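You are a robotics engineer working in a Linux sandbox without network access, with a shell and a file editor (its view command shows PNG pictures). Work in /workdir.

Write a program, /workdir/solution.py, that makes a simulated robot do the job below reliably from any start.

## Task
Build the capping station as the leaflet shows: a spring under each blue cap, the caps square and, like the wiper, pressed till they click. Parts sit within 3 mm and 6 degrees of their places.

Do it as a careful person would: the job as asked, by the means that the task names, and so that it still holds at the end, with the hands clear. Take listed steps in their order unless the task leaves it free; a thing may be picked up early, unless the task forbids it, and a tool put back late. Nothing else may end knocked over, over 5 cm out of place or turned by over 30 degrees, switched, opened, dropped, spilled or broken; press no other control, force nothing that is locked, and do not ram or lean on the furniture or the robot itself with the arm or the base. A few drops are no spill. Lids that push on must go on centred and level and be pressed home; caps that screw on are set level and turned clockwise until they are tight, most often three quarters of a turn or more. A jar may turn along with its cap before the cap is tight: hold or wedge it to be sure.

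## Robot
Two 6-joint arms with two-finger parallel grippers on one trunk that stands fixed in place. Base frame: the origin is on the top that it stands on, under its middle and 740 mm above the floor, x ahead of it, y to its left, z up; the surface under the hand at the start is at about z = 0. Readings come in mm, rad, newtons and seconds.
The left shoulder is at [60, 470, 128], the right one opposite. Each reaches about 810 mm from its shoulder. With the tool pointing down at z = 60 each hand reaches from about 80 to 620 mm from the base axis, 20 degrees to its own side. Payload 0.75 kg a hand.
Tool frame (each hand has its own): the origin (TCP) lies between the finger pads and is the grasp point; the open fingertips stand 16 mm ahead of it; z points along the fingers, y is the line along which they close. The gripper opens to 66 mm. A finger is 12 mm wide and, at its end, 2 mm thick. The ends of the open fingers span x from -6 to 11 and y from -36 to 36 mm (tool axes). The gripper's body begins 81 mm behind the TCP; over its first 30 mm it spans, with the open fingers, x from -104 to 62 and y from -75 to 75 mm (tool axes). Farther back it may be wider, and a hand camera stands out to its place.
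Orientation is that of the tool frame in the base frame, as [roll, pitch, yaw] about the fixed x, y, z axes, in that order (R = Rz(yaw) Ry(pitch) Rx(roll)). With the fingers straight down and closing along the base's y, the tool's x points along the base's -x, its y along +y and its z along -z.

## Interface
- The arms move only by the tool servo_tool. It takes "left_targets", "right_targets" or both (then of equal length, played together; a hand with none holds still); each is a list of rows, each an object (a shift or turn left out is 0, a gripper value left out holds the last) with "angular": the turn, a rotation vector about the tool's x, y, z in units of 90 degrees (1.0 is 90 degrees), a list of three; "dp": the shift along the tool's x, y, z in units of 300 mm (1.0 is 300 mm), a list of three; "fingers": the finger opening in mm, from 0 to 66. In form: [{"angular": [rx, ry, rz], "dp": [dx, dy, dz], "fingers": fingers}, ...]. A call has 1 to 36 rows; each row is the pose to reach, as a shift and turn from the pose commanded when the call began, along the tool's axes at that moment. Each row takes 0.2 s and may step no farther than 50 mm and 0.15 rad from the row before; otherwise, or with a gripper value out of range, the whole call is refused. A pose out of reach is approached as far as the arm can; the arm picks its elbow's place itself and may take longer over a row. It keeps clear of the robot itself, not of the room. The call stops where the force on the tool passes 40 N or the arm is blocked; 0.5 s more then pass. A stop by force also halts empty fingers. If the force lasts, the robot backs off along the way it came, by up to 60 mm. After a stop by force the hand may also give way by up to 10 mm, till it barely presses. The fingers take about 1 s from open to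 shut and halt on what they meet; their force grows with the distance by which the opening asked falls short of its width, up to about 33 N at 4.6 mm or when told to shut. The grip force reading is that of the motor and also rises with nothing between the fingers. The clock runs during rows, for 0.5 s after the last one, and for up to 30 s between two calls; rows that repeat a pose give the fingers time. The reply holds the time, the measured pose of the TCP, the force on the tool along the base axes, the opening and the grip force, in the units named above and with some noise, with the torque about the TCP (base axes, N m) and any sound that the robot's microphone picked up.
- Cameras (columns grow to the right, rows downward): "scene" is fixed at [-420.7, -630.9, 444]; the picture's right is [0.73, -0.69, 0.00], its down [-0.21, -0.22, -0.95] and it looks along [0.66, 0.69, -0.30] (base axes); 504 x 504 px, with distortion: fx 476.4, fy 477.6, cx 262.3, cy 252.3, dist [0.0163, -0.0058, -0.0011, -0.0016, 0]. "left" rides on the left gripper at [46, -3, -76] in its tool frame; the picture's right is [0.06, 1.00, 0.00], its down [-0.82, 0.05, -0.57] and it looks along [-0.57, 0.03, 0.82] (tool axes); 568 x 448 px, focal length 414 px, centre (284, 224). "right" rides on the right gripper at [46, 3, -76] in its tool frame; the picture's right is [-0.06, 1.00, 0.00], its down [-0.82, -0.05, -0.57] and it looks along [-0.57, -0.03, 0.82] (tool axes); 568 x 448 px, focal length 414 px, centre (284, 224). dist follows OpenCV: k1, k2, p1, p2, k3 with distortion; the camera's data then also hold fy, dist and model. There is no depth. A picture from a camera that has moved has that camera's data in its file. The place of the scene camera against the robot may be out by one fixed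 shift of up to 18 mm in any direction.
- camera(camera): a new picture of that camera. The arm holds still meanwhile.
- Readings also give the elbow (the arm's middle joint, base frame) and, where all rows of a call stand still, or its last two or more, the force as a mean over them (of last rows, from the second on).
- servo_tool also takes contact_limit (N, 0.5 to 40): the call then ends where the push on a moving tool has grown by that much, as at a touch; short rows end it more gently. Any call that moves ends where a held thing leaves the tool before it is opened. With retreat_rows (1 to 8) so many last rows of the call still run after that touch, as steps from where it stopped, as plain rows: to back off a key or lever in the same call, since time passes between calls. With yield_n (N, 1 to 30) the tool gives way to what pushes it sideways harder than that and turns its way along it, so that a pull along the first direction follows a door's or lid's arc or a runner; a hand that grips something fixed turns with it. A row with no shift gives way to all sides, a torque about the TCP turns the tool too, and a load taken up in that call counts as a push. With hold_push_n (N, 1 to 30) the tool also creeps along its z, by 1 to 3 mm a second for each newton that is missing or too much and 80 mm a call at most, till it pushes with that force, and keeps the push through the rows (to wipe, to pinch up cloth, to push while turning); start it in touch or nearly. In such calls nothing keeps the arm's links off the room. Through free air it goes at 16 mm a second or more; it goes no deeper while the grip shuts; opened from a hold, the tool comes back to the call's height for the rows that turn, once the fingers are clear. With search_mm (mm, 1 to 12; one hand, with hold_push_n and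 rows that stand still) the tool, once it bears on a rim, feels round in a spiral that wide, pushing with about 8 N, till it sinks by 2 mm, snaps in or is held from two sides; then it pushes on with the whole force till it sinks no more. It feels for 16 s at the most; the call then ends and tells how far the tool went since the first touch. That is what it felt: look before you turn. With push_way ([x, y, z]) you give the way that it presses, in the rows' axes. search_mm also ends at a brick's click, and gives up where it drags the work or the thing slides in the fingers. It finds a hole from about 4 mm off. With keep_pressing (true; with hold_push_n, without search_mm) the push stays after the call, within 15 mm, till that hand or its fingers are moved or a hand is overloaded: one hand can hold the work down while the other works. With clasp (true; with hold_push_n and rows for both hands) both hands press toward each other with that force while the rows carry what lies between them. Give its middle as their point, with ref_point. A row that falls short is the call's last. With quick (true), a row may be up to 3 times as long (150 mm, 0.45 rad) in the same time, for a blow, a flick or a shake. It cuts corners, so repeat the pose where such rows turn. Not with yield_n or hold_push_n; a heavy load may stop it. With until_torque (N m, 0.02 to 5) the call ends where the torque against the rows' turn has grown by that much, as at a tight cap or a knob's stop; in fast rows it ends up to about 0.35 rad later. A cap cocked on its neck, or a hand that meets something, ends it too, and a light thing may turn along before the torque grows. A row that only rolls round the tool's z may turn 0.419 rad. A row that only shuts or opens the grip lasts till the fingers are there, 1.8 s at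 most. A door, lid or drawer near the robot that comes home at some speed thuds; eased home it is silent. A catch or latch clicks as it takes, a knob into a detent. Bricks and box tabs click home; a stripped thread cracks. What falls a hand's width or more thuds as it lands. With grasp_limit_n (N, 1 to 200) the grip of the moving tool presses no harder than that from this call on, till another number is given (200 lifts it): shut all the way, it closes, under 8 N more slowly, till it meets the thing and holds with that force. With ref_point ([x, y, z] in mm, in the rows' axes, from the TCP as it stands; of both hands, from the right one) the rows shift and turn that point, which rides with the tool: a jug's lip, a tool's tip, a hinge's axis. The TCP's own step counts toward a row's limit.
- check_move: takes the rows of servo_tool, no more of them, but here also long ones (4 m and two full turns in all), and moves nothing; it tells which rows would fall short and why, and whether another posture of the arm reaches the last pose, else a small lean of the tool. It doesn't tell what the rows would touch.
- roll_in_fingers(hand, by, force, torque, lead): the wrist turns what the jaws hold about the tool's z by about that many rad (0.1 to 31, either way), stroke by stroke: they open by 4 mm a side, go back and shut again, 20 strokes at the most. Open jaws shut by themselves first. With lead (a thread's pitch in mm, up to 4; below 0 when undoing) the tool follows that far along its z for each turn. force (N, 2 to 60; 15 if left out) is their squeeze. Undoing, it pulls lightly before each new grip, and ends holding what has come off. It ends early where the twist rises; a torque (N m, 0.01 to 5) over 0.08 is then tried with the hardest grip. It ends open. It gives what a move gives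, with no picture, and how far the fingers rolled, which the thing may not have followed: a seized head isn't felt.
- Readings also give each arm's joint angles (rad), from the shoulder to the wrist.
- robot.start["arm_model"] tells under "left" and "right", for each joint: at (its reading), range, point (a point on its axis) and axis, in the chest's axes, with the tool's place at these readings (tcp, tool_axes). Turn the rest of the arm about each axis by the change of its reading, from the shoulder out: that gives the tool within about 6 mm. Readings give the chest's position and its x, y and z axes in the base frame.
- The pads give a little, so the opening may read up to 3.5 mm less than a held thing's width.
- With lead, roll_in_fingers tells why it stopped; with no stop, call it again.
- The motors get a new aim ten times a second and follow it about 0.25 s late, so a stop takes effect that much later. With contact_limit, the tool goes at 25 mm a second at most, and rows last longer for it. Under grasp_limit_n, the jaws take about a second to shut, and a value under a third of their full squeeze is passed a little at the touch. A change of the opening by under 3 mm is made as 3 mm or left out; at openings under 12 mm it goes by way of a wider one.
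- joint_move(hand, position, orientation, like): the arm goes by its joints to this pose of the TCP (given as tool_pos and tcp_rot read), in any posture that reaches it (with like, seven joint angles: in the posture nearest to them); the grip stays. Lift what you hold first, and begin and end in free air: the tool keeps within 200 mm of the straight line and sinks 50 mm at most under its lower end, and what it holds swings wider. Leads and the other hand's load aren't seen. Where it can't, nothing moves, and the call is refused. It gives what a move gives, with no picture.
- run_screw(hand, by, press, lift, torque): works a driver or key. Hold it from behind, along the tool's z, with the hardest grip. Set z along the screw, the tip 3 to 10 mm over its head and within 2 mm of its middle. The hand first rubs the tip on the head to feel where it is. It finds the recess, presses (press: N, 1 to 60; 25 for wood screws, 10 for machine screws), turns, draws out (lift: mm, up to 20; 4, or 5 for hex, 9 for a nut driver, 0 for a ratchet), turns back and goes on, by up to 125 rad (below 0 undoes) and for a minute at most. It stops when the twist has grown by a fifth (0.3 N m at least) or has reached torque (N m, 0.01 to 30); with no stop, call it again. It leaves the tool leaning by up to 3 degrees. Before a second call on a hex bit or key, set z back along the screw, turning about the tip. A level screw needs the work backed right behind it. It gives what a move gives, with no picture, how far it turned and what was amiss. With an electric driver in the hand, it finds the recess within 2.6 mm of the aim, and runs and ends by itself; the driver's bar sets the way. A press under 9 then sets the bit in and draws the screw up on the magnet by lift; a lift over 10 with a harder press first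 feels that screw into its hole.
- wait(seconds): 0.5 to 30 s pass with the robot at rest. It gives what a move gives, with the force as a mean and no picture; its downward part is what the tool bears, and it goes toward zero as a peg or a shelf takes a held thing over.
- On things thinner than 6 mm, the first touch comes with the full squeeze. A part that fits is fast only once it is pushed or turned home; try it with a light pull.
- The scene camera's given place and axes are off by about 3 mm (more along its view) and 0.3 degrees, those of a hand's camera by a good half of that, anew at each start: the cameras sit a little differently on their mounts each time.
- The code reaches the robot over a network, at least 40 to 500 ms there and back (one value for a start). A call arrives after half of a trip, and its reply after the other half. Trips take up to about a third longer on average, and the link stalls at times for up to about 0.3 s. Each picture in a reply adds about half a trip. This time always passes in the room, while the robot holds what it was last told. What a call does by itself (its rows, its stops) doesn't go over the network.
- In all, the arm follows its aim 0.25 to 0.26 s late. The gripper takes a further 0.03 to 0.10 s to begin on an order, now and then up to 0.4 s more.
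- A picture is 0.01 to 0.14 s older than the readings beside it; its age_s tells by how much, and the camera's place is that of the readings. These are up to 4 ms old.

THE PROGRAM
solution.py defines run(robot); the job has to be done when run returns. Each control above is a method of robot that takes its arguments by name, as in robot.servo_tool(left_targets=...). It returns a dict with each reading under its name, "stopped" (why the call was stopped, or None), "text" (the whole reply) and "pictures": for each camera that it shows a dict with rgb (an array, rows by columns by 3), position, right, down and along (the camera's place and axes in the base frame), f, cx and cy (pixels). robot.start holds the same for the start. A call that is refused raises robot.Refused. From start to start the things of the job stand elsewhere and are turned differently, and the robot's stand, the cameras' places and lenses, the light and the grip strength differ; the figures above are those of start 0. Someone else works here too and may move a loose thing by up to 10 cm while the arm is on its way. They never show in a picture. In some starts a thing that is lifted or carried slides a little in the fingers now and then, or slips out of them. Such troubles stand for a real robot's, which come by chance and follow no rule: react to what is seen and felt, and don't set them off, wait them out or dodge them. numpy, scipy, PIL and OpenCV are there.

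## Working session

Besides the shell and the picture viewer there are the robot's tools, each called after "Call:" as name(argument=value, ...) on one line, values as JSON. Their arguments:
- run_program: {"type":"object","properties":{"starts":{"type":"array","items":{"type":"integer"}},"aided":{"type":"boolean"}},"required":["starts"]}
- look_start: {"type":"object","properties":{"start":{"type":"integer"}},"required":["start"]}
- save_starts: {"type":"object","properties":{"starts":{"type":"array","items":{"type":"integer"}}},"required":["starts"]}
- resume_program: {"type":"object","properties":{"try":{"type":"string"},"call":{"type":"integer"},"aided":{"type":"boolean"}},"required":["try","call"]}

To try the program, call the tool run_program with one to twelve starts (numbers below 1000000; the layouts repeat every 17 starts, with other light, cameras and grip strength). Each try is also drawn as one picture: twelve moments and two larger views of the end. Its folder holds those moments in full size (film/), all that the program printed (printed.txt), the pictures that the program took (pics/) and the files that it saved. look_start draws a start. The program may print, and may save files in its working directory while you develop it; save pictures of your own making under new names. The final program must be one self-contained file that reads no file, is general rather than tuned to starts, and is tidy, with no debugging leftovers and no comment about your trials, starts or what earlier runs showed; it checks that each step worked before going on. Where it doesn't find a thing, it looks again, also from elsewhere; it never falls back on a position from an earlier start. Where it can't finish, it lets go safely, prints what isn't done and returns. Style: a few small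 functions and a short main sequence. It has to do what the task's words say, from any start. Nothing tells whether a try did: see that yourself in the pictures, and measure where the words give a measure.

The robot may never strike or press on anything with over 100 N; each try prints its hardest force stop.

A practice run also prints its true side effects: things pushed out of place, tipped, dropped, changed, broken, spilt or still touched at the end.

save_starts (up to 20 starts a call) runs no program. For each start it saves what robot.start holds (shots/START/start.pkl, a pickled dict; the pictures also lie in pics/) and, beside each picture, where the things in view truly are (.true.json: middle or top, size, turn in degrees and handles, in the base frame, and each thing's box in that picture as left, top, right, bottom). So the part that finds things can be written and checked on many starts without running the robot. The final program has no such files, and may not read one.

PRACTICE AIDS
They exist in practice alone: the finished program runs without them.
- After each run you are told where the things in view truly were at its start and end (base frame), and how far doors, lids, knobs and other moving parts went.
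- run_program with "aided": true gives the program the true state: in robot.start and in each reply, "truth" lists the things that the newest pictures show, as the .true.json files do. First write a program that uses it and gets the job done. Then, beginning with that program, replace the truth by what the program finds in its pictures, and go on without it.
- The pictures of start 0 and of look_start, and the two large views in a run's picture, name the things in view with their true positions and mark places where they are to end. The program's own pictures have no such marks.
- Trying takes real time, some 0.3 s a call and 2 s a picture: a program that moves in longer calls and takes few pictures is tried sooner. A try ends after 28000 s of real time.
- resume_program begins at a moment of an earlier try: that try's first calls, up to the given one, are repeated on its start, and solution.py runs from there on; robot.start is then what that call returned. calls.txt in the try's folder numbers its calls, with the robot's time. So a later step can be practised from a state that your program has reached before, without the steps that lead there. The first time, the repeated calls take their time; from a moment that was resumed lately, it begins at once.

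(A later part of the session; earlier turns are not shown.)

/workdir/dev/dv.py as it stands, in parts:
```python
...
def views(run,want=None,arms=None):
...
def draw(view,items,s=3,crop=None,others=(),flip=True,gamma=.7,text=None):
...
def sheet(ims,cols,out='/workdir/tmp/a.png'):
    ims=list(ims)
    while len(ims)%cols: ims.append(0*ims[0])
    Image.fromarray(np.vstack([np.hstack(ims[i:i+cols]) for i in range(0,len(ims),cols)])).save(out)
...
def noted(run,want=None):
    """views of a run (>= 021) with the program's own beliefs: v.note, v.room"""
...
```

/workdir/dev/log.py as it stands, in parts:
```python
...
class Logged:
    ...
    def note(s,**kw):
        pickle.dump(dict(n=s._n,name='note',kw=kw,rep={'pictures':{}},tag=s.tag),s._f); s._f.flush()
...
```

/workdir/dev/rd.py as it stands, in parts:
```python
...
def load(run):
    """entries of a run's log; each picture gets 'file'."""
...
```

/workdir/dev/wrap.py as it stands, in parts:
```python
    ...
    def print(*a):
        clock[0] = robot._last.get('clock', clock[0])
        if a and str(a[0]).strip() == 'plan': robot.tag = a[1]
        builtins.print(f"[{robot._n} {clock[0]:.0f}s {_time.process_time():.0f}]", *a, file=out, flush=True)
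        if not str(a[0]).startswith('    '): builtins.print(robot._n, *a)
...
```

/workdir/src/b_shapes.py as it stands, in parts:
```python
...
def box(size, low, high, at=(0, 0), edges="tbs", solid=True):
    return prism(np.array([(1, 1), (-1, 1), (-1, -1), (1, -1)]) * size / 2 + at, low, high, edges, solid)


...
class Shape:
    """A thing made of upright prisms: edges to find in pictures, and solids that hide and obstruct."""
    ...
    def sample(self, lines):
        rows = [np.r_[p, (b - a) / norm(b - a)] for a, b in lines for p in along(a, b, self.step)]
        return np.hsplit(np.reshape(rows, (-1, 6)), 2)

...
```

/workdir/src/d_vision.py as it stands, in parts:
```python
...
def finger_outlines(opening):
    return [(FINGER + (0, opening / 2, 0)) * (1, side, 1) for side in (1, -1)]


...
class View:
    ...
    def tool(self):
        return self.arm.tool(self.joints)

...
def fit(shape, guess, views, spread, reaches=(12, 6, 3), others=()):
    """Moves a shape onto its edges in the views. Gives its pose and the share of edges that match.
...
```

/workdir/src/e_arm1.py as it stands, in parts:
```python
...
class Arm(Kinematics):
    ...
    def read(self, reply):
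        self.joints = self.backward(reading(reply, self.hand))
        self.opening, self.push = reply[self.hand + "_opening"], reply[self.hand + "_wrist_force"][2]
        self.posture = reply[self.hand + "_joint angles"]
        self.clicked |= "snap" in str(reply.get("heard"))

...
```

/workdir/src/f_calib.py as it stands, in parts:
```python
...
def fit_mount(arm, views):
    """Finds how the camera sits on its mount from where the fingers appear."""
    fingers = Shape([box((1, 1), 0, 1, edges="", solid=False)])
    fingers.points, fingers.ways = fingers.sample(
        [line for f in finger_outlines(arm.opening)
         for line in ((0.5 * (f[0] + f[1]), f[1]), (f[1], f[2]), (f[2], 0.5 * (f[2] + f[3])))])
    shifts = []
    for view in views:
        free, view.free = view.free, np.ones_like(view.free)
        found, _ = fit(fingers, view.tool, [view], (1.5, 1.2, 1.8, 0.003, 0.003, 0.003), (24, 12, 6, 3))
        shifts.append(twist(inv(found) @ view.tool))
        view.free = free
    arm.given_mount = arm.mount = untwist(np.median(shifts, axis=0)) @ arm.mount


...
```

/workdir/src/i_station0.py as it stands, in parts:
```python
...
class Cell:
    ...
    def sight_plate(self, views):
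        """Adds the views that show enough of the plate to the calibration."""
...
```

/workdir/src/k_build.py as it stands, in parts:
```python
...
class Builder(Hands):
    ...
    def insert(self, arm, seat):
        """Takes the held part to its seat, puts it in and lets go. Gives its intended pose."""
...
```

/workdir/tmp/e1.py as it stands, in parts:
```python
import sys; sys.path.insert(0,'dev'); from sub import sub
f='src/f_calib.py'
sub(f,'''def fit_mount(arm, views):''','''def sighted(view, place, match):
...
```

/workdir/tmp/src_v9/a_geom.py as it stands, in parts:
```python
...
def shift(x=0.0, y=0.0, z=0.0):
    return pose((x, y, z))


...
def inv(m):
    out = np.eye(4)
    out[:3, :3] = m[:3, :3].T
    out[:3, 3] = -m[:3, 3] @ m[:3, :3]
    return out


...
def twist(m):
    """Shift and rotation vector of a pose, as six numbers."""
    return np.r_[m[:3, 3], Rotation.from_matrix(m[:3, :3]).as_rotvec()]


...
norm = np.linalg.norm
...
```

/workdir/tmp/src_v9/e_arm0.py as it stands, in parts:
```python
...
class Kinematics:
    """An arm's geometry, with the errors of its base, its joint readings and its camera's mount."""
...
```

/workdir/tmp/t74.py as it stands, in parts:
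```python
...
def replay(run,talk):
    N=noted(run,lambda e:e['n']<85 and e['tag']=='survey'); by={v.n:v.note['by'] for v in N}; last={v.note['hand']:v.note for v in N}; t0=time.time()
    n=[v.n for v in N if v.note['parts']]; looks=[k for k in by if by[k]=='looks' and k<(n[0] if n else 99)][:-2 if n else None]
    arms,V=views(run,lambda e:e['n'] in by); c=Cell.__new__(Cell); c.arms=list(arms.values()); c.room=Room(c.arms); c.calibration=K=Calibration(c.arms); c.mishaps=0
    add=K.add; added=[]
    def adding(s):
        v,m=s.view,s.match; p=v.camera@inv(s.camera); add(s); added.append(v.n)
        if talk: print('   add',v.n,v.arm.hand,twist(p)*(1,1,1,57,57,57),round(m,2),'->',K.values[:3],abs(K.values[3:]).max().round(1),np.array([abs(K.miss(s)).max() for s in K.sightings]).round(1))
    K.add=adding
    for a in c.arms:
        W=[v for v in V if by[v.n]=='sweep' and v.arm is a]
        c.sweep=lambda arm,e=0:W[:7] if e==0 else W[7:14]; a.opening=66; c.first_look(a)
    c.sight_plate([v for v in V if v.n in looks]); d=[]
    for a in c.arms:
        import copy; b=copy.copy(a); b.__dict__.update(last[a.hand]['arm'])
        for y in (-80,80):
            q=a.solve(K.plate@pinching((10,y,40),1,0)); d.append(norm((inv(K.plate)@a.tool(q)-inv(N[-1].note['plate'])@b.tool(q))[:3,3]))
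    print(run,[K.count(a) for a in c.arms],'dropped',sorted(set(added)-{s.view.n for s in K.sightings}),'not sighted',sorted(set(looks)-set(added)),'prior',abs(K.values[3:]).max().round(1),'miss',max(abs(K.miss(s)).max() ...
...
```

```bash
cd /workdir && export OMP_NUM_THREADS=1 OPENBLAS_NUM_THREADS=1; sed -i "s|    for a in c.arms:\n        import copy|XX|" tmp/t74.py; python - <<'E'
import re
s=open('/workdir/tmp/t74.py').read()
s=s.replace("    c.sight_plate([v for v in V if v.n in looks]); d=[]\n","    c.sight_plate([v for v in V if v.n in looks]); d=[]\n    if talk: print(K.values[3:].reshape(6,6), {k:(v.arm.hand[0],by[k]) for v in V for k in [v.n]}, [twist(inv(a.given_mount)@last[a.hand]['arm']['mount']) for a in c.arms])\n")
open('/workdir/tmp/t74.py','w').write(s)
E
python tmp/t74.py 027_start4 026_start4 | cut -c1-900
```

```text
   add 17 left [275.64  28.84   0.68  -0.37   1.56   3.14] 0.85 -> [289.06  32.12   6.29] 0.4 [0.1]
   add 13 left [275.6   34.38  -2.72   0.08   1.22   3.89] 0.82 -> [286.17  31.91   1.68] 1.8 [2.3 2.3]
   add 11 left [286.57  31.8   -0.68  -0.    -0.65   0.66] 0.84 -> [285.21  32.06   1.5 ] 1.8 [1.6 3.4 2.7]
   add 15 left [285.01  30.35  -3.07  -0.32   2.02   0.66] 0.8 -> [285.2   32.06   1.5 ] 1.8 [1.6 3.5 2.7]
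   add 40 right [276.14  49.08  -0.16   2.82  -0.88   0.02] 0.89 -> [272.82  26.03  -0.88] 2.1 [1.6 3.5 2.6 0.5]
   add 42 right [272.1   25.98   1.97   0.13  -0.33  -0.68] 0.79 -> [272.51  25.62  -0.85] 2.1 [1.5 3.6 2.6 1.  0.6]
   add 46 right [268.28  21.81  -1.87  -0.42   1.02  -0.24] 0.94 -> [272.51  25.62  -0.85] 2.1 [1.5 3.6 2.6 1.  0.6]
   add 49 left [272.21  25.66   0.18  -0.1    0.26  -0.55] 0.86 -> [272.64  25.63  -0.88] 2.1 [1.7 3.6 3.  1.  0.6 1.1]
   add 51 left [272.49  26.05   0.42  -0.02   0.18  -0.49] 0.86 -> [272.74  25.71  -0.9 ] 2.1 [1.8 3.5 3.2 1.  0.6 0.9 0.8]
   add 53 left [272.45  25.42  -0.2   -0.23   0.1   -0.52] 0.84 -> [272.68  25.89  -0.89] 2.1 [1.8 3.6 3.3 1.  0.6 0.8 0.7 0.6]
   add 55 left [272.48  25.44  -0.15  -0.26   0.16  -0.48] 0.79 -> [272.74  26.    -0.91] 2.1 [1.8 3.6 3.3 1.  0.6 0.8 0.7 0.4 0.8]
   add 58 left [273.07  25.5    0.18  -0.39  -0.17  -0.57] 0.83 -> [272.82  25.84  -0.92] 2.1 [1.4 3.8 3.1 1.  0.6 0.9 0.8 0.5 0.7 2.1]
   add 60 left [272.75  25.74   0.03   0.06   0.13  -0.55] 0.86 -> [272.84  25.78  -0.92] 2.1 [1.4 3.9 3.2 1.  0.6 0.8 0.7 0.5 0.9 2.1 0.6]
   add 62 left [272.53  25.94  -0.71  -0.1    0.26  -0.53] 0.8 -> [272.96  25.8   -0.94] 2.1 [1.3 3.9 3.2 1.  0.6 0.8 0.7 0.4 0.9 2.1 0.5 1.6]
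   add 64 left [272.99  25.35  -0.47  -0.09   0.34  -0.52] 0.88 -> [273.    25.73  -0.94] 2.1 [1.2 4.  3.3 1.  0.6 0.6 0.9 0.4 1.  2.  0.5 1.4 1.7]
   add 67 right [275.07  27.96   1.28   0.1    0.11  -0.55] 0.82 -> [273.52  26.35  -0.88] 1.8 [1.2 4.  3.3 2.5 1.4 0.6 0.9 0.4 1.  2.  0.5 1.4 1.7 2.6]
   add 69 right [276.18  29.74   1.98  -0.13  -0.1   -0.42] 0.77 -> [273.19  26.63  -0.98] 3.4 [1.2 4.  3.3 3.7 2.1 0.6 0.9 0.3 1.  2.  0.5 1.4 1.7 1.  4.7]
   add 71 right [270.55  23.16  -0.37   0.21   0.09  -0.48] 0.82 -> [272.83  25.52  -1.05] 4.5 [1.2 4.  3.3 3.2 1.2 0.6 0.9 0.4 1.  2.  0.5 1.4 1.7 1.6 6.2 2.3]
   add 73 right [274.77  24.71  -0.89   0.22   0.37  -0.54] 0.86 -> [273.05  25.63  -1.03] 4.6 [1.2 4.  3.3 2.5 1.5 0.6 0.9 0.4 1.  2.  0.5 1.4 1.7 1.3 5.9 2.2 1.8]
   add 75 right [273.12  24.37   0.14   0.43   0.15  -0.55] 0.84 -> [273.    25.32  -1.04] 5.0 [1.2 4.  3.3 3.2 1.7 0.6 0.9 0.4 1.  2.  0.5 1.4 1.7 1.7 5.8 2.6 1.9 2.2]
   add 77 right [274.42  26.3    0.1    0.38   0.22  -0.67] 0.83 -> [273.14  25.46  -1.02] 5.5 [1.2 4.  3.3 2.8 2.  0.6 0.9 0.4 1.  2.  0.5 1.4 1.7 0.8 4.7 2.7 2.  2.1 2.2]
   add 79 right [273.21  25.78  -0.4    0.07   0.3   -0.55] 0.9 -> [273.24  25.5   -1.  ] 5.5 [1.2 4.  3.3 2.5 2.  0.6 0.9 0.4 1.  2.  0.5 1.4 1.7 0.8 4.6 2.8 1.8 2.  2.3 1.3]
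   add 81 right [274.63  27.43   0.7    0.11  -0.01  -0.68] 0.86 -> [272.89  25.61  -1.08] 6.3 [1.2 4.  3.3 2.3 2.3 0.6 0.9 0.4 1.  2.  0.5 1.4 1.7 1.  3.2 2.5 1.9 2.2 1.6 1.5 4. ]
[[-1.25 -0.   -0.15  0.99 -0.24  0.93]
 [ 0.38 -0.07  0.97 -0.17 -0.58 -0.47]
 [-0.37 -0.42 -0.03 -0.71  1.14 -0.12]
 [-0.15 -0.36  1.71 -0.11  1.41  0.04]
 [-4.53 -0.57 -6.35 -0.53 -0.64  1.16]
 [ 0.37  0.42  2.44 -0.64 -1.16 -0.02]] {5: ('l', 'sweep'), 7: ('l', 'sweep'), 9: ('l', 'sweep'), 11: ('l', 'sweep'), 13: ('l', 'sweep'), 15: ('l', 'sweep'), 17: ('l', 'sweep'), 20: ('r', 'sweep'), 22: ('r', 'sweep'), 24: ('r', 'sweep'), 26: ('r', 'sweep'), 28: ('r', 'sweep'), 30: ('r', 'sweep'), 32: ('r', 'sweep'), 34: ('r', 'sweep'), 36: ('r', 'sweep'), 38: ('r', 'sweep'), 40: ('r', 'sweep'), 42: ('r', 'sweep'), 44: ('r', 'sweep'), 46: ('r', 'sweep'), 49: ('l', 'looks'), 51: ('l', 'looks'), 53: ('l', 'looks'), 55: ('l', 'looks'), 58: ('l', 'looks'), 60: ('l', 'looks'), 62: ('l', 'looks'), 64: ('l', 'looks'), 67: ('r', 'looks'), 69: ('r', 'looks'), 71: ('r', 'looks'), 73: ('r', 'looks'), 75: ('r', 'looks'), 77: ('r', 'looks'), 79: ('r', 'looks'), 81: ('r', 'looks'), 83: ('r', 'looks')} [array([ 0.  , -0.32,  0.88, -0.  , -0.  , -0.  ]), array([-2.76,  1.38, -8.17, -0.  ,  0.  ,  0.  ])]
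027_start4 [11, 10] dropped [15, 46] not sighted [83] prior 6.3 miss 4.0 change [1.36 0.67 4.03 4.55] 12s
   add 17 left [275.64  28.98   1.83  -0.32   1.67   3.09] 0.86 -> [290.37  31.32   6.28] 0.5 [0.1]
   add 13 left [276.49  30.72  -3.78  -0.23   1.15   3.84] 0.82 -> [283.95  31.63   1.66] 0.9 [1.1 0.9]
   add 11 left [283.33  32.12  -0.04  -0.09  -0.6    0.61] 0.81 -> [283.21  31.39   1.56] 0.9 [1.  1.1 2.6]
   add 15 left [283.35  31.27  -2.88  -0.15   1.54   0.76] 0.83 -> [284.57  30.92   1.67] 1.8 [2.8 1.4 2.8 7.4]
   add 40 right [275.57  49.16  -0.01   2.79  -0.87   0.04] 0.9 -> [272.84  25.54  -0.56] 2.0 [2.8 1.4 2.8 7.5 0.4]
   add 42 right [273.13  26.75   1.72   0.23  -0.37  -0.4 ] 0.78 -> [271.71  25.65  -0.76] 2.1 [2.8 1.4 2.8 7.5 1.  0.9]
   add 46 right [268.09  22.6   -0.87   0.01   0.73  -0.19] 0.93 -> [270.9   25.41  -1.01] 2.0 [2.8 1.4 2.8 7.5 2.7 1.9 7.2]
   add 49 left [271.    26.04   0.04   0.02   0.15  -0.32] 0.87 -> [270.81  25.44  -0.99] 2.0 [2.8 1.4 3.  7.3 2.7 1.8 7.2 0.9]
   add 51 left [270.66  25.87   0.13   0.04   0.23  -0.32] 0.84 -> [270.87  25.47  -0.99] 2.0 [2.9 1.4 3.3 7.1 2.7 1.8 7.1 0.4 1. ]
   add 53 left [271.32  25.08  -0.39  -0.06   0.14  -0.5 ] 0.85 -> [270.9   25.56  -0.99] 2.0 [3.1 1.4 3.5 7.  2.7 1.9 7.1 0.4 0.9 0.7]
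   add 55 left [270.71  25.18  -0.29  -0.33   0.28  -0.43] 0.79 -> [270.98  25.68  -1.01] 2.0 [3.4 1.5 3.5 7.  2.7 1.9 7.2 0.3 0.8 0.8 1. ]
   add 58 left [271.1   25.18   0.34  -0.25  -0.15  -0.64] 0.85 -> [271.08  25.48  -1.02] 2.0 [3.6 1.7 3.4 7.  2.7 1.9 7.2 0.4 0.9 0.8 1.  1.3]
   add 60 left [271.12  25.56  -0.21   0.1   -0.13  -0.62] 0.85 -> [271.04  25.52  -1.02] 2.0 [3.7 1.6 3.3 7.1 2.7 1.9 7.2 0.4 1.  0.7 1.2 1.3 0.5]
   add 62 left [270.96  25.49  -0.69  -0.2    0.24  -0.54] 0.8 -> [271.15  25.55  -1.04] 2.0 [3.8 1.6 3.3 7.  2.7 1.9 7.2 0.4 0.9 0.7 0.8 1.3 0.8 1.6]
   add 64 left [270.65  25.01  -0.75  -0.11   0.37  -0.56] 0.91 -> [271.25  25.5   -1.05] 2.0 [3.8 1.8 3.5 6.9 2.7 1.9 7.2 0.6 0.7 0.7 1.  1.3 1.  1.3 1.8]
   add 67 right [272.24  28.49   0.54   0.1    0.07  -0.71] 0.8 -> [271.91  26.16  -0.93] 2.4 [3.8 1.8 3.5 6.9 2.4 2.2 7.7 0.6 0.7 0.7 1.  1.3 1.  1.3 1.8 3.7]
   add 69 right [272.71  30.23   1.77   0.02  -0.02  -0.45] 0.76 -> [271.97  26.39  -0.92] 4.3 [3.8 1.8 3.5 6.9 3.2 2.3 6.6 0.6 0.7 0.7 1.  1.3 1.  1.3 1.8 1.2 5.5]
   add 71 right [269.36  22.84  -0.33  -0.    -0.02  -0.47] 0.81 -> [271.61  25.32  -0.99] 5.3 [3.8 1.8 3.5 6.9 2.9 2.  6.3 0.6 0.7 0.7 1.  1.3 1.  1.3 1.8 1.9 6.8 2.2]
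   add 73 right [273.76  24.56  -1.23   0.13   0.17  -0.76] 0.87 -> [271.71  25.41  -0.99] 5.4 [3.8 1.8 3.5 6.9 2.3 2.2 6.4 0.6 0.7 0.7 1.  1.3 1.  1.3 1.8 1.4 6.1 2.5 2.7]
   add 75 right [271.63  24.25  -0.16   0.35   0.01  -0.53] 0.79 -> [271.7   25.12  -0.98] 5.9 [3.8 1.8 3.5 6.9 2.4 2.2 5.9 0.6 0.7 0.7 1.  1.3 1.  1.3 1.8 1.6 5.8 2.6 2.5 1.8]
   add 77 right [272.88  25.63   0.26   0.22   0.1   -0.54] 0.79 -> [271.84  25.17  -0.96] 6.2 [3.8 1.8 3.5 6.9 2.4 2.4 5.9 0.6 0.7 0.7 1.  1.3 1.  1.3 1.8 0.9 5.  2.7 2.7 1.8 1.9]
   add 79 right [272.33  25.61  -0.96   0.09   0.17  -0.6 ] 0.88 -> [271.86  25.19  -0.96] 6.2 [3.8 1.8 3.5 6.9 2.1 2.4 6.  0.6 0.7 0.7 1.  1.3 1.  1.3 1.8 0.8 4.8 2.9 2.5 1.7 1.8 2.1]
   add 81 right [272.84  26.23   0.49   0.09  -0.12  -0.67] 0.87 -> [271.67  25.27  -0.99] 6.9 [3.8 1.8 3.5 6.9 2.  2.4 5.9 0.6 0.7 0.7 1.  1.3 1.  1.3 1.8 0.5 3.7 2.6 2.6 1.8 1.2 2.1 2. ]
[[-1.39  0.54 -0.69  0.95 -0.17  0.84]
 [-0.17 -0.1   0.93  0.   -0.47 -0.22]
 [-0.37 -0.08 -0.22 -1.25  0.39 -0.14]
 [ 0.01 -0.32  1.7  -0.13  1.38  0.1 ]
 [-4.63  0.12 -6.9  -0.59 -0.34  1.41]
 [ 0.37  0.08  2.35 -0.79 -1.02  0.  ]] {5: ('l', 'sweep'), 7: ('l', 'sweep'), 9: ('l', 'sweep'), 11: ('l', 'sweep'), 13: ('l', 'sweep'), 15: ('l', 'sweep'), 17: ('l', 'sweep'), 20: ('r', 'sweep'), 22: ('r', 'sweep'), 24: ('r', 'sweep'), 26: ('r', 'sweep'), 28: ('r', 'sweep'), 30: ('r', 'sweep'), 32: ('r', 'sweep'), 34: ('r', 'sweep'), 36: ('r', 'sweep'), 38: ('r', 'sweep'), 40: ('r', 'sweep'), 42: ('r', 'sweep'), 44: ('r', 'sweep'), 46: ('r', 'sweep'), 49: ('l', 'looks'), 51: ('l', 'looks'), 53: ('l', 'looks'), 55: ('l', 'looks'), 58: ('l', 'looks'), 60: ('l', 'looks'), 62: ('l', 'looks'), 64: ('l', 'looks'), 67: ('r', 'looks'), 69: ('r', 'looks'), 71: ('r', 'looks'), 73: ('r', 'looks'), 75: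 ('r', 'looks'), 77: ('r', 'looks'), 79: ('r', 'looks'), 81: ('r', 'looks'), 83: ('r', 'looks')} [array([-0.06, -0.16,  0.77, -0.  , -0.  , -0.  ]), array([-2.75,  1.47, -7.71, -0.  ,  0.  ,  0.  ])]
026_start4 [12, 11] dropped [] not sighted [83] prior 6.9 miss 6.9 change [0.79 0.66 3.06 3.33] 13s
```

```bash
cd /workdir && export OMP_NUM_THREADS=1 OPENBLAS_NUM_THREADS=1; cat > tmp/t78.py <<'E'
import sys,os; sys.path.insert(0,'dev'); from dv import *
run=sys.argv[1]
N=noted(run,lambda e:e['n']<85 and e['tag']=='survey'); by={v.n:v.note['by'] for v in N}
arms,V=views(run,lambda e:e['n'] in by)
for h,a in arms.items():
    m0=a.mount.copy()
    for v in N:
        if v.note['hand']==h: print(h,v.n,by[v.n],twist(inv(m0)@v.note['arm']['mount'])[:3],v.opening)
    W=[v for v in V if by[v.n]=='sweep' and v.arm is a]
    a.opening=66
    for k in range(0,len(W),7):
        for v in W[k:k+7]:
            keep=a.mount; fit_mount(a,[v]); print('   ',v.n,twist(inv(m0)@a.mount)[:3]); a.mount=keep
        fit_mount(a,W[k:k+7]); print(h,'->',twist(inv(m0)@a.mount)[:3])
E
python tmp/t78.py 027_start4; sed -n '/^def noted/,/^def /p' dev/dv.py; cat dev/wrap.py
```

```text
left 5 sweep [0. 0. 0.] 66.0
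left 7 sweep [0. 0. 0.] 66.0
left 9 sweep [0. 0. 0.] 66.0
left 11 sweep [0. 0. 0.] 66.0
left 13 sweep [0. 0. 0.] 66.0
left 15 sweep [0. 0. 0.] 66.0
left 17 sweep [0. 0. 0.] 66.0
left 49 looks [0.18 1.02 1.04] 66.0
left 51 looks [0.19 0.89 1.21] 66.0
left 53 looks [0.2  0.63 1.21] 66.0
left 55 looks [0.18 0.72 1.29] 66.0
left 58 looks [0.32 0.73 1.29] 66.0
left 60 looks [0.3  0.8  1.24] 66.0
left 62 looks [0.35 0.82 1.24] 66.0
left 64 looks [0.45 0.85 1.21] 66.0
    5 [0.53 1.23 0.21]
    7 [0.52 1.19 0.32]
    9 [0.47 1.18 0.31]
    11 [0.41 1.14 0.41]
    13 [0.42 1.16 0.36]
    15 [0.47 1.18 0.33]
    17 [0.42 1.17 0.33]
left -> [0.45 1.17 0.33]
right 20 sweep [0. 0. 0.] 66.0
right 22 sweep [0. 0. 0.] 66.0
right 24 sweep [0. 0. 0.] 66.0
right 26 sweep [0. 0. 0.] 66.0
right 28 sweep [0. 0. 0.] 66.0
right 30 sweep [0. 0. 0.] 66.0
right 32 sweep [0. 0. 0.] 66.0
right 34 sweep [-0.26 -3.55  3.82] 66.0
right 36 sweep [-0.26 -3.55  3.82] 66.0
right 38 sweep [-0.26 -3.55  3.82] 66.0
right 40 sweep [-0.26 -3.55  3.82] 66.0
right 42 sweep [-0.26 -3.55  3.82] 66.0
right 44 sweep [-0.26 -3.55  3.82] 66.0
right 46 sweep [-0.26 -3.55  3.82] 66.0
right 67 looks [-0.6  -3.72  1.73] 66.0
right 69 looks [-0.61 -3.21 -2.4 ] 66.0
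right 71 looks [-0.6  -2.9  -4.33] 66.0
right 73 looks [-2.26 -2.83 -4.11] 66.0
right 75 looks [-2.7  -2.5  -3.97] 66.0
right 77 looks [-2.72 -2.59 -3.78] 66.0
right 79 looks [-2.87 -2.6  -3.82] 66.0
right 81 looks [-2.99 -2.51 -3.76] 66.0
right 83 looks [-3.   -2.31 -4.22] 66.0
    20 [-0.28 -3.44  3.69]
    22 [-0.18 -0.82  1.08]
    24 [-0.26 -3.55  3.83]
    26 [-0.27 -3.56  3.8 ]
    28 [-0.25 -3.58  3.87]
    30 [-0.27 -3.62  3.92]
    32 [-0.27 -3.54  3.82]
right -> [-0.26 -3.55  3.82]
    34 [-0.26 -3.65  3.91]
    36 [-0.25 -3.68  3.95]
    38 [-0.26 -3.66  3.9 ]
    40 [-0.24 -3.67  3.92]
    42 [-0.29 -6.    6.33]
    44 [-0.27 -3.76  4.05]
    46 [-0.2  -3.72  3.96]
right -> [-0.24 -3.69  3.95]
def noted(run,want=None):
    """views of a run (>= 021) with the program's own beliefs: v.note, v.room"""
    import copy
    L=rd.load(run); st=L[0]['rep']; base={h:S.Kinematics(st,h) for h in('left','right')}; out=[]; last=st; note=None
    kinds={k.name:k for k in S.KINDS}
    for e in L[1:]:
        if e['name']=='note': note=e['kw']; continue
        if 'clock' in e['rep']: last=e['rep']
        for cam,p in e['rep']['pictures'].items():
            if e['name']!='camera' or 'file' not in p or (want and not want(dict(e,by=note['by'],note=note))): continue
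            a=copy.copy(base[cam]); a.__dict__.update(note['arm']); a.joints=a.backward(S.reading(last,cam)); a.opening=last[cam+'_opening']
            v=S.View(a,rd.rgb(p)); v.tag=e['tag']; v.truth=e['rep'].get('truth'); v.file=p['file']; v.n=e['n']; v.note=note
            r=v.room=S.Room(list(base.values())); r.sides=(-620,600); r.parts=[S.Part(kinds[k],m) for k,m in note['parts']]
            if note['plate'] is not None:
                r.plate=S.Thing(S.PLATE,note['plate'])
                for kind,seat in S.STEPS[:note['done']]: r.plate=S.joined(r.plate,S.Part(kind,note['plate']@seat))
            out.append(v)
    return out
def believed(run,n=10**9):


import builtins, time as _time
_run = run
def run(robot):
    """development: log every call, and stamp printed lines with call number, robot time and processor time"""
    global print
    np.set_printoptions(precision=2, suppress=True, linewidth=220)
    robot = Logged(robot); robot._last = robot.start; robot.tag = 'survey'; clock = [0]; out = open('debug.txt', 'w')
    def print(*a):
        clock[0] = robot._last.get('clock', clock[0])
        if a and str(a[0]).strip() == 'plan': robot.tag = a[1]
        builtins.print(f"[{robot._n} {clock[0]:.0f}s {_time.process_time():.0f}]", *a, file=out, flush=True)
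        if not str(a[0]).startswith('    '): builtins.print(robot._n, *a)
    _run(robot)
    import resource; print('    peak MB', resource.getrusage(resource.RUSAGE_SELF).ru_maxrss // 1024)


_look = Arm.look
_cell = Cell.__init__
def _cell_init(self, robot):
    _cell(self, robot); Arm.cell = self
Cell.__init__ = _cell_init
def _noting_look(arm):
    """development: note the program's beliefs beside each picture"""
    import sys
    room, held = arm.cell.room, arm.held
    arm.robot.note(by=sys._getframe(1).f_code.co_name, hand=arm.hand, arm={k: getattr(arm, k) for k in ('base', 'offsets', 'mount', 'given_mount', 'tint')},
                   plate=room.plate and room.plate.pose, held=held and (held.part.kind.name, held.part.grip, held.grip, held.width),
                   parts=[(p.kind.name, p.pose) for p in room.parts], done=len(STEPS) - len(arm.cell.to_do))
    return _look(arm)
Arm.look = _noting_look
```

```bash
cd /workdir && export OMP_NUM_THREADS=1 OPENBLAS_NUM_THREADS=1; cat > tmp/t79.py <<'E'
import sys,os; sys.path.insert(0,'dev'); from dv import *
runs=[d[5:] for d in sorted(glob.glob('runs/02[1-9]_*')) if os.path.exists(d+'/log.pkl')]
for run in runs:
    L=rd.load(run); st=L[0]['rep']; out=[]
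    notes=[e['kw'] for e in L if e['name']=='note']
    for h in('left','right'):
        p=st['pictures'][h]; m0=Kinematics(st,h).mount
        a=[n for n in notes if n['hand']==h][-1]['arm']
        out+=[round(p['f'],1),p['cx'],p['cy'],twist(inv(m0)@a['given_mount'])[:3].round(1),twist(inv(a['given_mount'])@a['mount'])[:3].round(1)]
    print(run,*out)
print(p.keys())
E
python tmp/t79.py
```

```text
021_start103 414.1 284.0 224.0 [-0.2 -0.6 -1.2] [-0.1 -0.2  0.2] 414.1 284.0 224.0 [-0.4 -0.1  1.5] [-0.   0.4  0. ]
021_start104 414.1 284.0 224.0 [-1.4 -1.7  1.3] [-0.1  0.9 -0.1] 414.1 284.0 224.0 [ 0.6 -1.4 -3.7] [ 0.1  0.9 -0.3]
021_start105 414.1 284.0 224.0 [ 1.3  0.1 -2.4] [ 0.  -0.   0.4] 414.1 284.0 224.0 [-0.1  1.4 -2.6] [-0.1  0.5  0.4]
021_start106 414.1 284.0 224.0 [ 0.7 -0.2 -0.9] [-0.1  0.   0.4] 414.1 284.0 224.0 [ 1.1 -0.6 -1.9] [ 0.4  1.5 -0. ]
021_start107 414.1 284.0 224.0 [ 1.7  2.2 -1.1] [0.  0.2 0.4] 414.1 284.0 224.0 [-0.8  1.  -0.2] [ 0.2  1.4 -0.5]
021_start108 414.1 284.0 224.0 [-0.3 -0.5  0.8] [-0.1  0.3  0.4] 414.1 284.0 224.0 [-1.  -1.4 -0.3] [0.1 0.1 0.8]
021_start109 414.1 284.0 224.0 [-0.4 -1.3 -2. ] [0.2 0.4 0.1] 414.1 284.0 224.0 [0. 0. 0.] [0. 0. 0.]
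021_start110 414.1 284.0 224.0 [-1.   0.5  2.4] [0.2 0.2 0.6] 414.1 284.0 224.0 [ 1.4 -0.5 -0.5] [-0.   1.1 -0.3]
021_start111 414.1 284.0 224.0 [-0.2  1.7 -1.4] [0.1 0.6 0.3] 414.1 284.0 224.0 [-0.2  1.  -3.7] [-0.   0.5  0.3]
021_start112 414.1 284.0 224.0 [ 0.1 -0.1  1.3] [-0.   0.5 -0.3] 414.1 284.0 224.0 [-0.9  0.1  1.1] [-0.2  0.3  0.5]
021_start113 414.1 284.0 224.0 [-1.2 -0.3 -4.2] [0.3 0.  0.1] 414.1 284.0 224.0 [ 1.9 -1.6 -2.6] [ 0.5  0.4 -0. ]
021_start114 414.1 284.0 224.0 [ 0.  -1.9 -1. ] [0.1 0.2 0.1] 414.1 284.0 224.0 [ 0.4 -0.2 -0.6] [-0.2  1.  -0. ]
024_start119 414.1 284.0 224.0 [0.4 1.2 2.6] [-0.  -0.2  0.7] 414.1 284.0 224.0 [-2.5  3.   0.8] [-0.3  0.3  0.3]
024_start120 414.1 284.0 224.0 [ 1.  -0.9  1.7] [ 0.1  1.1 -0.4] 414.1 284.0 224.0 [ 1.1 -0.6  1. ] [-0.1  0.2  0.5]
024_start123 414.1 284.0 224.0 [-0.7 -1.2  3. ] [-0.  -0.1  0.5] 414.1 284.0 224.0 [ 0.  -1.4 -1.1] [ 0.3  1.  -0.5]
024_start124 414.1 284.0 224.0 [-0.   0.  -0.1] [0.2 0.3 0.1] 414.1 284.0 224.0 [-1.2  1.3 -2. ] [0.1 0.5 0. ]
024_start125 414.1 284.0 224.0 [ 1.2 -0.3  1.4] [0.1 0.4 0.4] 414.1 284.0 224.0 [1.4 1.3 0.4] [-0.1 -0.1  0.8]
024_start126 414.1 284.0 224.0 [-1.5 -1.2 -0.9] [-0.2  0.2  0.2] 414.1 284.0 224.0 [-0.4  0.2  1.5] [0.  0.1 0.5]
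024_start127 414.1 284.0 224.0 [-0.6  1.4 -3.1] [0.2 0.3 0.3] 414.1 284.0 224.0 [0.2 0.8 3.6] [0.  0.7 0.1]
024_start129 414.1 284.0 224.0 [-0.7  0.3 -1. ] [-0.1  0.1  0.4] 414.1 284.0 224.0 [0.2 3.3 3.4] [-0.1  0.4  0.2]
024_start130 414.1 284.0 224.0 [-0.8  0.  -0.3] [ 0.2 -0.1  0.4] 414.1 284.0 224.0 [ 0.3  0.7 -0.5] [0.1 0.4 0.3]
024_start131 414.1 284.0 224.0 [-0.5  0.9 -0.2] [0.  0.4 0.2] 414.1 284.0 224.0 [-0.9  0.8 -2.5] [-0.2  0.9 -0.4]
025_start206 414.1 284.0 224.0 [ 2.7  1.7 -1.4] [ 0.1 -0.1  0.5] 414.1 284.0 224.0 [ 0.4  0.4 -0.6] [ 0.   0.4 -0.2]
025_start207 414.1 284.0 224.0 [-0.2 -0.6  1. ] [-0.2 -0.1  0.4] 414.1 284.0 224.0 [-0.5 -1.2 -0.9] [-0.1  0.   0.2]
025_start209 414.1 284.0 224.0 [-1.2  1.1  1.1] [ 0.   0.2 -0.2] 414.1 284.0 224.0 [-0.9  0.5 -1.1] [ 0.1  0.9 -0.3]
025_start210 414.1 284.0 224.0 [-0.8  1.   1.2] [ 0.1  0.6 -0. ] 414.1 284.0 224.0 [-0.3 -0.7  3.7] [-0.1  0.1  0.5]
025_start212 414.1 284.0 224.0 [-1.7 -0.8 -2. ] [0.  0.5 0.2] 414.1 284.0 224.0 [-0.2  0.6 -1.4] [0.2 0.6 0.1]
025_start213 414.1 284.0 224.0 [1.4 0.1 1.9] [0.2 0.4 0.5] 414.1 284.0 224.0 [0.2 1.4 3.9] [0.2 0.1 0.7]
025_start214 414.1 284.0 224.0 [-0.7  2.1 -4. ] [0.1 0.2 0.3] 414.1 284.0 224.0 [ 0.6  0.  -1. ] [0.1 0.1 0.5]
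025_start217 414.1 284.0 224.0 [2.1 0.3 2. ] [-0.2  0.   0.5] 414.1 284.0 224.0 [-0.1 -0.8  0.6] [-0.1  0.7  0.2]
025_start218 414.1 284.0 224.0 [-0.3  0.6  0.8] [0.1 0.  0.4] 414.1 284.0 224.0 [ 1.   0.6 -0.8] [ 0.2  0.8 -0.1]
025_start219 414.1 284.0 224.0 [-1.2  0.2  0.5] [0.3 0.4 0.2] 414.1 284.0 224.0 [ 0.7 -2.   0.8] [0.1 0.5 0.1]
025_start220 414.1 284.0 224.0 [0.6 0.7 0.5] [0.1 0.1 0. ] 414.1 284.0 224.0 [ 0.3 -0.3 -4.8] [-0.  -0.1  0.8]
026_start0 414.1 284.0 224.0 [ 0.3 -0.6  0.9] [-0.1  0.   0.3] 414.1 284.0 224.0 [-0.5  0.3 -2.8] [ 0.1  0.7 -0.1]
026_start1 414.1 284.0 224.0 [-1.6 -0.4  2.4] [0.1 0.1 0.1] 414.1 284.0 224.0 [1.5 1.5 2.6] [0.2 0.6 0.2]
026_start11 414.1 284.0 224.0 [-1.2  1.5 -1.8] [0.3 0.2 0.4] 414.1 284.0 224.0 [ 0.6 -0.7 -0.4] [0.5 0.6 0.2]
026_start217 414.1 284.0 224.0 [2.1 0.2 2. ] [0.  0.1 0.9] 414.1 284.0 224.0 [-0.1 -0.8  0.6] [-0.1  0.6  0.3]
026_start219 414.1 284.0 224.0 [-1.2  0.2  0.5] [0.2 0.5 0.2] 414.1 284.0 224.0 [ 0.7 -2.   0.8] [0.1 0.3 0.2]
026_start3 414.1 284.0 224.0 [ 0.3 -1.4  1.2] [0.  0.1 0.5] 414.1 284.0 224.0 [-0.8  1.6  1.8] [-0.1  0.1  0.2]
026_start4 414.1 284.0 224.0 [0.4 1.2 0.3] [-0.1 -0.   0.7] 414.1 284.0 224.0 [-0.3 -3.7  3.9] [-2.8  1.5 -7.7]
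026_start7 414.1 284.0 224.0 [-0.2  0.3  5.1] [-0.1 -0.1  0.6] 414.1 284.0 224.0 [ 0.5  0.6 -1.3] [-0.   0.2  0.4]
026_start8 414.1 284.0 224.0 [-1.   0.7  1. ] [0.1 0.1 0.3] 414.1 284.0 224.0 [-2.1  2.   0.1] [0.1 0.5 0.1]
026_start9 414.1 284.0 224.0 [-0.7  0.1  2.5] [0.2 0.7 0.1] 414.1 284.0 224.0 [ 1.   0.9 -2.8] [0.  0.2 0.6]
027_start0 414.1 284.0 224.0 [ 0.3 -0.6  0.9] [-0.2 -0.1  0.8] 414.1 284.0 224.0 [-0.5  0.3 -2.8] [ 0.1  1.  -0.4]
027_start10 414.1 284.0 224.0 [1.  1.3 3.1] [0.1 0.  0.5] 414.1 284.0 224.0 [ 1.9 -1.4  1.2] [-0.1  0.2  0.5]
027_start12 414.1 284.0 224.0 [-0.3  0.1 -2.4] [0.1 0.2 0.3] 414.1 284.0 224.0 [ 0.7 -0.7 -3.1] [-0.1  0.8 -0. ]
027_start13 414.1 284.0 224.0 [-0.4 -0.8 -0. ] [0.1 0.1 0.3] 414.1 284.0 224.0 [-0.4 -0.2 -1.2] [ 0.1  0.5 -0.1]
027_start2 414.1 284.0 224.0 [0.4 0.2 0.4] [0.  0.1 0.4] 414.1 284.0 224.0 [-1.3  0.5  1.1] [ 0.2  1.1 -0.2]
027_start3 414.1 284.0 224.0 [ 0.3 -1.4  1.2] [-0.1  0.2  0.2] 414.1 284.0 224.0 [-0.8  1.6  1.8] [-0.1  0.   0.4]
027_start4 414.1 284.0 224.0 [0.4 1.2 0.3] [-0.  -0.2  0.8] 414.1 284.0 224.0 [-0.2 -3.7  4. ] [-2.8  1.4 -8.2]
027_start5 414.1 284.0 224.0 [0.3 1.2 0. ] [-0.1  0.2  0.3] 414.1 284.0 224.0 [1.1 1.6 0.1] [-0.   0.8 -0.1]
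027_start6 414.1 284.0 224.0 [ 1.8 -2.2 -1.6] [0.1 0.2 0.2] 414.1 284.0 224.0 [-2.4 -0.9  1. ] [-0.   0.4  0.1]
027_start8 414.1 284.0 224.0 [-1.   0.7  1. ] [0.  0.1 0.2] 414.1 284.0 224.0 [-2.1  2.   0.1] [0.  0.4 0.1]
028_start300 414.1 284.0 224.0 [-0.2 -0.3 -3.1] [ 0.2  0.6 -0.1] 414.1 284.0 224.0 [-0.2 -0.5  0.1] [ 0.3  0.8 -0.2]
028_start301 414.1 284.0 224.0 [-0.6 -2.5 -1.4] [0.  0.1 0.4] 414.1 284.0 224.0 [-0.4 -1.4 -4.9] [-0.   0.1  0.4]
028_start302 414.1 284.0 224.0 [-0.4 -0.6 -2.5] [ 0.1  0.2 -0. ] 414.1 284.0 224.0 [-0.3 -1.8 -2.8] [ 0.   0.6 -0.1]
028_start303 414.1 284.0 224.0 [-0.7 -2.4 -1.5] [0.  0.  0.3] 414.1 284.0 224.0 [ 0.4  0.2 -6. ] [ 0.  -0.   0.3]
028_start305 414.1 284.0 224.0 [ 0.1  0.6 -0.6] [ 0.2 -0.1  0.1] 414.1 284.0 224.0 [-1.8  0.1 -0.6] [-0.1  0.2  0.6]
028_start307 414.1 284.0 224.0 [-0.7 -0.7  2.6] [0.1 0.2 0.3] 414.1 284.0 224.0 [-1.1  0.6  1.1] [0.1 0.7 0.1]
028_start309 414.1 284.0 224.0 [-0.7 -1.9 -0.7] [ 0.   0.7 -0.3] 414.1 284.0 224.0 [0.4 0.9 1.1] [-0.1  0.2  0.6]
028_start310 414.1 284.0 224.0 [-0.5 -1.3 -0.9] [-0.   0.1  0.3] 414.1 284.0 224.0 [ 1.2 -0.4  2.9] [0.1 0.6 0. ]
028_start313 414.1 284.0 224.0 [ 1.6 22.7 -0.7] [ 4.3 -0.1 -0.1] 414.1 284.0 224.0 [-1.5  0.2 -0.4] [-0.   0.6  0.3]
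028_start315 414.1 284.0 224.0 [-0.1  1.3  2. ] [0.1 0.6 0.1] 414.1 284.0 224.0 [-2.  -0.5  1.5] [0.2 0.5 0.4]
028_start316 414.1 284.0 224.0 [-0.1  0.2 -1.8] [-0.1  0.4  0.2] 414.1 284.0 224.0 [-0.8  1.3  0.5] [0.  0.  0.9]
dict_keys(['position', 'right', 'down', 'along', 'f', 'cx', 'cy', 'age_s', 'file'])
```

```bash
cd /workdir && export OMP_NUM_THREADS=1 OPENBLAS_NUM_THREADS=1; cat > tmp/t80.py <<'E'
import sys,os; sys.path.insert(0,'dev'); from dv import *
run='027_start4'
arms,V=views(run,lambda e:e['n'] in (24,28)); a=arms['right']; m0=a.mount.copy()
fingers = Shape([box((1, 1), 0, 1, edges="", solid=False)])
fingers.points, fingers.ways = fingers.sample([line for f in finger_outlines(66) for line in ((0.5 * (f[0] + f[1]), f[1]), (f[1], f[2]), (f[2], 0.5 * (f[2] + f[3])))])
ims=[]
for v in V:
    v.free=np.ones_like(v.free)
    for y,z in itertools.product((-3,0,3),(-4,0,4)):
        found,m=fit(fingers,v.tool@shift(0,y,z),[v],(1.5,1.2,1.8,.003,.003,.003),(24,12,6,3))
        print(v.n,y,z,round(m,2),twist(inv(m0)@inv(found)@v.tool@m0)[:3])
v=V[0]
for d in ((0,0,0),(-.3,-3.7,3.9),(-3,-2.3,-4.2)):
    a.mount=m0@shift(*d); ims.append(draw(v,[(fingers,v.tool)],2,flip=False,text=str(d))[300:])
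sheet(ims,1)
E
python tmp/t80.py
```

```text
24 -3 -4 0.73 [-0.18 -3.64  3.93]
24 -3 0 0.73 [-0.22 -3.57  3.84]
24 -3 4 0.72 [-0.27 -3.48  3.74]
24 0 -4 0.73 [-0.22 -3.63  3.91]
24 0 0 0.72 [-0.26 -3.55  3.83]
24 0 4 0.72 [-0.31 -3.46  3.72]
24 3 -4 0.98 [-2.86 -1.53 -5.5 ]
24 3 0 0.98 [-2.85 -1.51 -5.54]
24 3 4 0.98 [-2.85 -1.49 -5.58]
28 -3 -4 0.78 [-0.17 -3.67  3.96]
28 -3 0 0.77 [-0.2  -3.6   3.89]
28 -3 4 0.74 [-0.23 -3.52  3.8 ]
28 0 -4 0.78 [-0.2  -3.66  3.95]
28 0 0 0.76 [-0.25 -3.58  3.87]
28 0 4 0.47 [-0.03  3.1  -2.83]
28 3 -4 1.0 [-2.85 -1.53 -5.49]
28 3 0 1.0 [-2.85 -1.52 -5.52]
28 3 4 1.0 [-2.84 -1.5  -5.56]
```

```bash
cd /workdir && export OMP_NUM_THREADS=1 OPENBLAS_NUM_THREADS=1; cat > tmp/e2.py <<'E'
import sys; sys.path.insert(0,'dev'); from sub import sub
f='src/f_calib.py'
sub(f,'''        found, _ = fit(fingers, view.tool, [view], (1.5, 1.2, 1.8, 0.003, 0.003, 0.003), (24, 12, 6, 3))
''','''        found, _ = max((fit(fingers, view.tool @ shift(y=y, z=z), [view], (2, 2, 3, 0.003, 0.003, 0.003), (24, 12, 6, 3))
                        for y in (-3, 0, 3) for z in (-3, 3)), key=match_of)
''')
E
python tmp/e2.py; cat > tmp/t81.py <<'E'
import sys,os,time; sys.path.insert(0,'dev'); from dv import *
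rng=np.random.default_rng(int(sys.argv[1]))
runs=[d[5:] for d in sorted(glob.glob('runs/02[78]_*')) if os.path.exists(d+'/log.pkl')][int(sys.argv[1])::2]
for run in runs:
    arms,V=views(run,lambda e:e['n']<=32 and e['name']=='camera')
    for h,a in arms.items():
        W=[v for v in V if v.arm is a][:7]; m0=a.mount.copy(); a.opening=66; t0=time.time()
        fit_mount(a,W); m1=a.mount.copy(); dt=time.time()-t0; errs=[]
        for k in range(6):
            d=rng.normal(size=3)*(2.2,2.2,4); a.mount=m1@shift(*d); fit_mount(a,W); e=twist(inv(m1)@a.mount)[:3]; errs.append(norm(e))
            if norm(e)>.8: print('    bad',d,e)
        print(run,h,twist(inv(m0)@m1)[:3],f'{dt:.1f}s',np.array(errs),flush=True)
E
(python tmp/t81.py 0 > tmp/o0.txt 2>&1 &  python tmp/t81.py 1 > tmp/o1.txt 2>&1; wait); cat tmp/o0.txt tmp/o1.txt
```

```text
027_start0 left [ 0.27 -0.58  0.77] 0.5s [0.11 0.11 0.11 0.12 0.12 0.11]
027_start0 right [-0.46  0.34 -2.98] 0.3s [0.07 0.07 0.08 0.06 0.06 0.06]
    bad [-0.69  3.21  7.84] [ 2.46 -2.77 10.04]
027_start12 left [-0.26  0.12 -2.24] 0.5s [ 0.09  0.11  0.09 10.7   0.08  0.09]
027_start12 right [ 0.74 -0.72 -2.96] 0.4s [0.04 0.05 0.05 0.04 0.05 0.04]
027_start2 left [0.41 0.15 0.44] 0.5s [0.1  0.11 0.11 0.12 0.11 0.1 ]
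027_start2 right [-1.33  0.53  1.1 ] 0.4s [0.21 0.2  0.21 0.2  0.2  0.2 ]
027_start4 left [0.45 1.16 0.34] 0.4s [0.07 0.06 0.07 0.07 0.06 0.06]
    bad [2.29 3.08 4.6 ] [-0.88 -1.02  3.52]
027_start4 right [-2.86 -1.49 -5.54] 0.4s [0.12 0.12 0.12 3.77 0.11 0.12]
027_start6 left [ 1.95 -2.26 -1.76] 0.4s [0.17 0.15 0.16 0.16 0.16 0.16]
numpy/_core/fromnumeric.py:3860: RuntimeWarning: Mean of empty slice.
  return _methods._mean(a, axis=axis, dtype=dtype,
numpy/_core/_methods.py:144: RuntimeWarning: invalid value encountered in scalar divide
  ret = ret.dtype.type(ret / rcount)
Traceback (most recent call last):
  File "/workdir/tmp/t81.py", line 8, in <module>
    fit_mount(a,W); m1=a.mount.copy(); dt=time.time()-t0; errs=[]
    ~~~~~~~~~^^^^^
  File "/workdir/src/f_calib.py", line 26, in fit_mount
    arm.given_mount = arm.mount = untwist(np.median(shifts, axis=0)) @ arm.mount
                                  ~~~~~~~^^^^^^^^^^^^^^^^^^^^^^^^^^^
  File "/workdir/src/a_geom.py", line 64, in untwist
    return pose(v[:3], v[3:])
                ~^^^^
IndexError: invalid index to scalar variable.
027_start10 left [1.01 1.22 3.28] 0.5s [0.14 0.15 0.14 0.14 0.14 0.13]
027_start10 right [ 1.88 -1.47  1.38] 0.4s [0.08 0.1  0.06 0.09 0.07 0.08]
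027_start13 left [-0.35 -0.81 -0.04] 0.5s [0.18 0.18 0.18 0.18 0.18 0.19]
027_start13 right [-0.36 -0.2  -1.19] 0.4s [0.05 0.05 0.05 0.04 0.05 0.05]
027_start3 left [ 0.31 -1.37  1.26] 0.5s [0.08 0.07 0.08 0.07 0.07 0.07]
027_start3 right [-0.81  1.55  1.79] 0.3s [0.09 0.07 0.08 0.1  0.1  0.06]
    bad [ 3.35 -3.35 -9.86] [ 0.21 -2.87 -3.31]
027_start5 left [0.34 1.2  0.04] 0.4s [0.13 0.13 0.13 0.13 4.39 0.13]
027_start5 right [1.13 1.57 0.06] 0.4s [0.01 0.03 0.02 0.01 0.03 0.02]
027_start8 left [-1.    0.75  1.  ] 0.4s [0.17 0.17 0.17 0.19 0.17 0.17]
027_start8 right [-2.14  1.98  0.06] 0.4s [0.14 0.13 0.14 0.14 0.13 0.14]
    bad [ 2.12 -5.96  0.17] [ 0.1  -5.39  5.5 ]
028_start301 left [-0.58 -2.5  -1.36] 0.4s [0.14 0.14 0.15 0.15 7.7  0.15]
028_start301 right [-0.55 -1.43 -4.93] 0.5s [0.16 0.16 0.16 0.17 0.17 0.16]
028_start303 left [-0.73 -2.41 -1.46] 0.4s [0.16 0.16 0.16 0.16 0.17 0.16]
028_start303 right [ 0.36  0.23 -6.05] 0.3s [0.08 0.07 0.08 0.08 0.08 0.08]
028_start307 left [-0.7  -0.75  2.66] 0.4s [0.04 0.05 0.04 0.04 0.04 0.04]
028_start307 right [-1.1   0.63  1.11] 0.4s [0.12 0.13 0.13 0.13 0.13 0.13]
028_start310 left [-0.54 -1.25 -1.08] 0.3s [0.13 0.12 0.12 0.12 0.12 0.12]
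028_start310 right [ 1.23 -0.34  2.74] 0.4s [0.01 0.02 0.02 0.02 0.01 0.02]
028_start315 left [-0.1   1.27  2.04] 0.4s [0.13 0.13 0.13 0.13 0.13 0.13]
028_start315 right [-1.97 -0.48  1.55] 0.3s [0.11 0.11 0.11 0.1  0.11 0.1 ]
```

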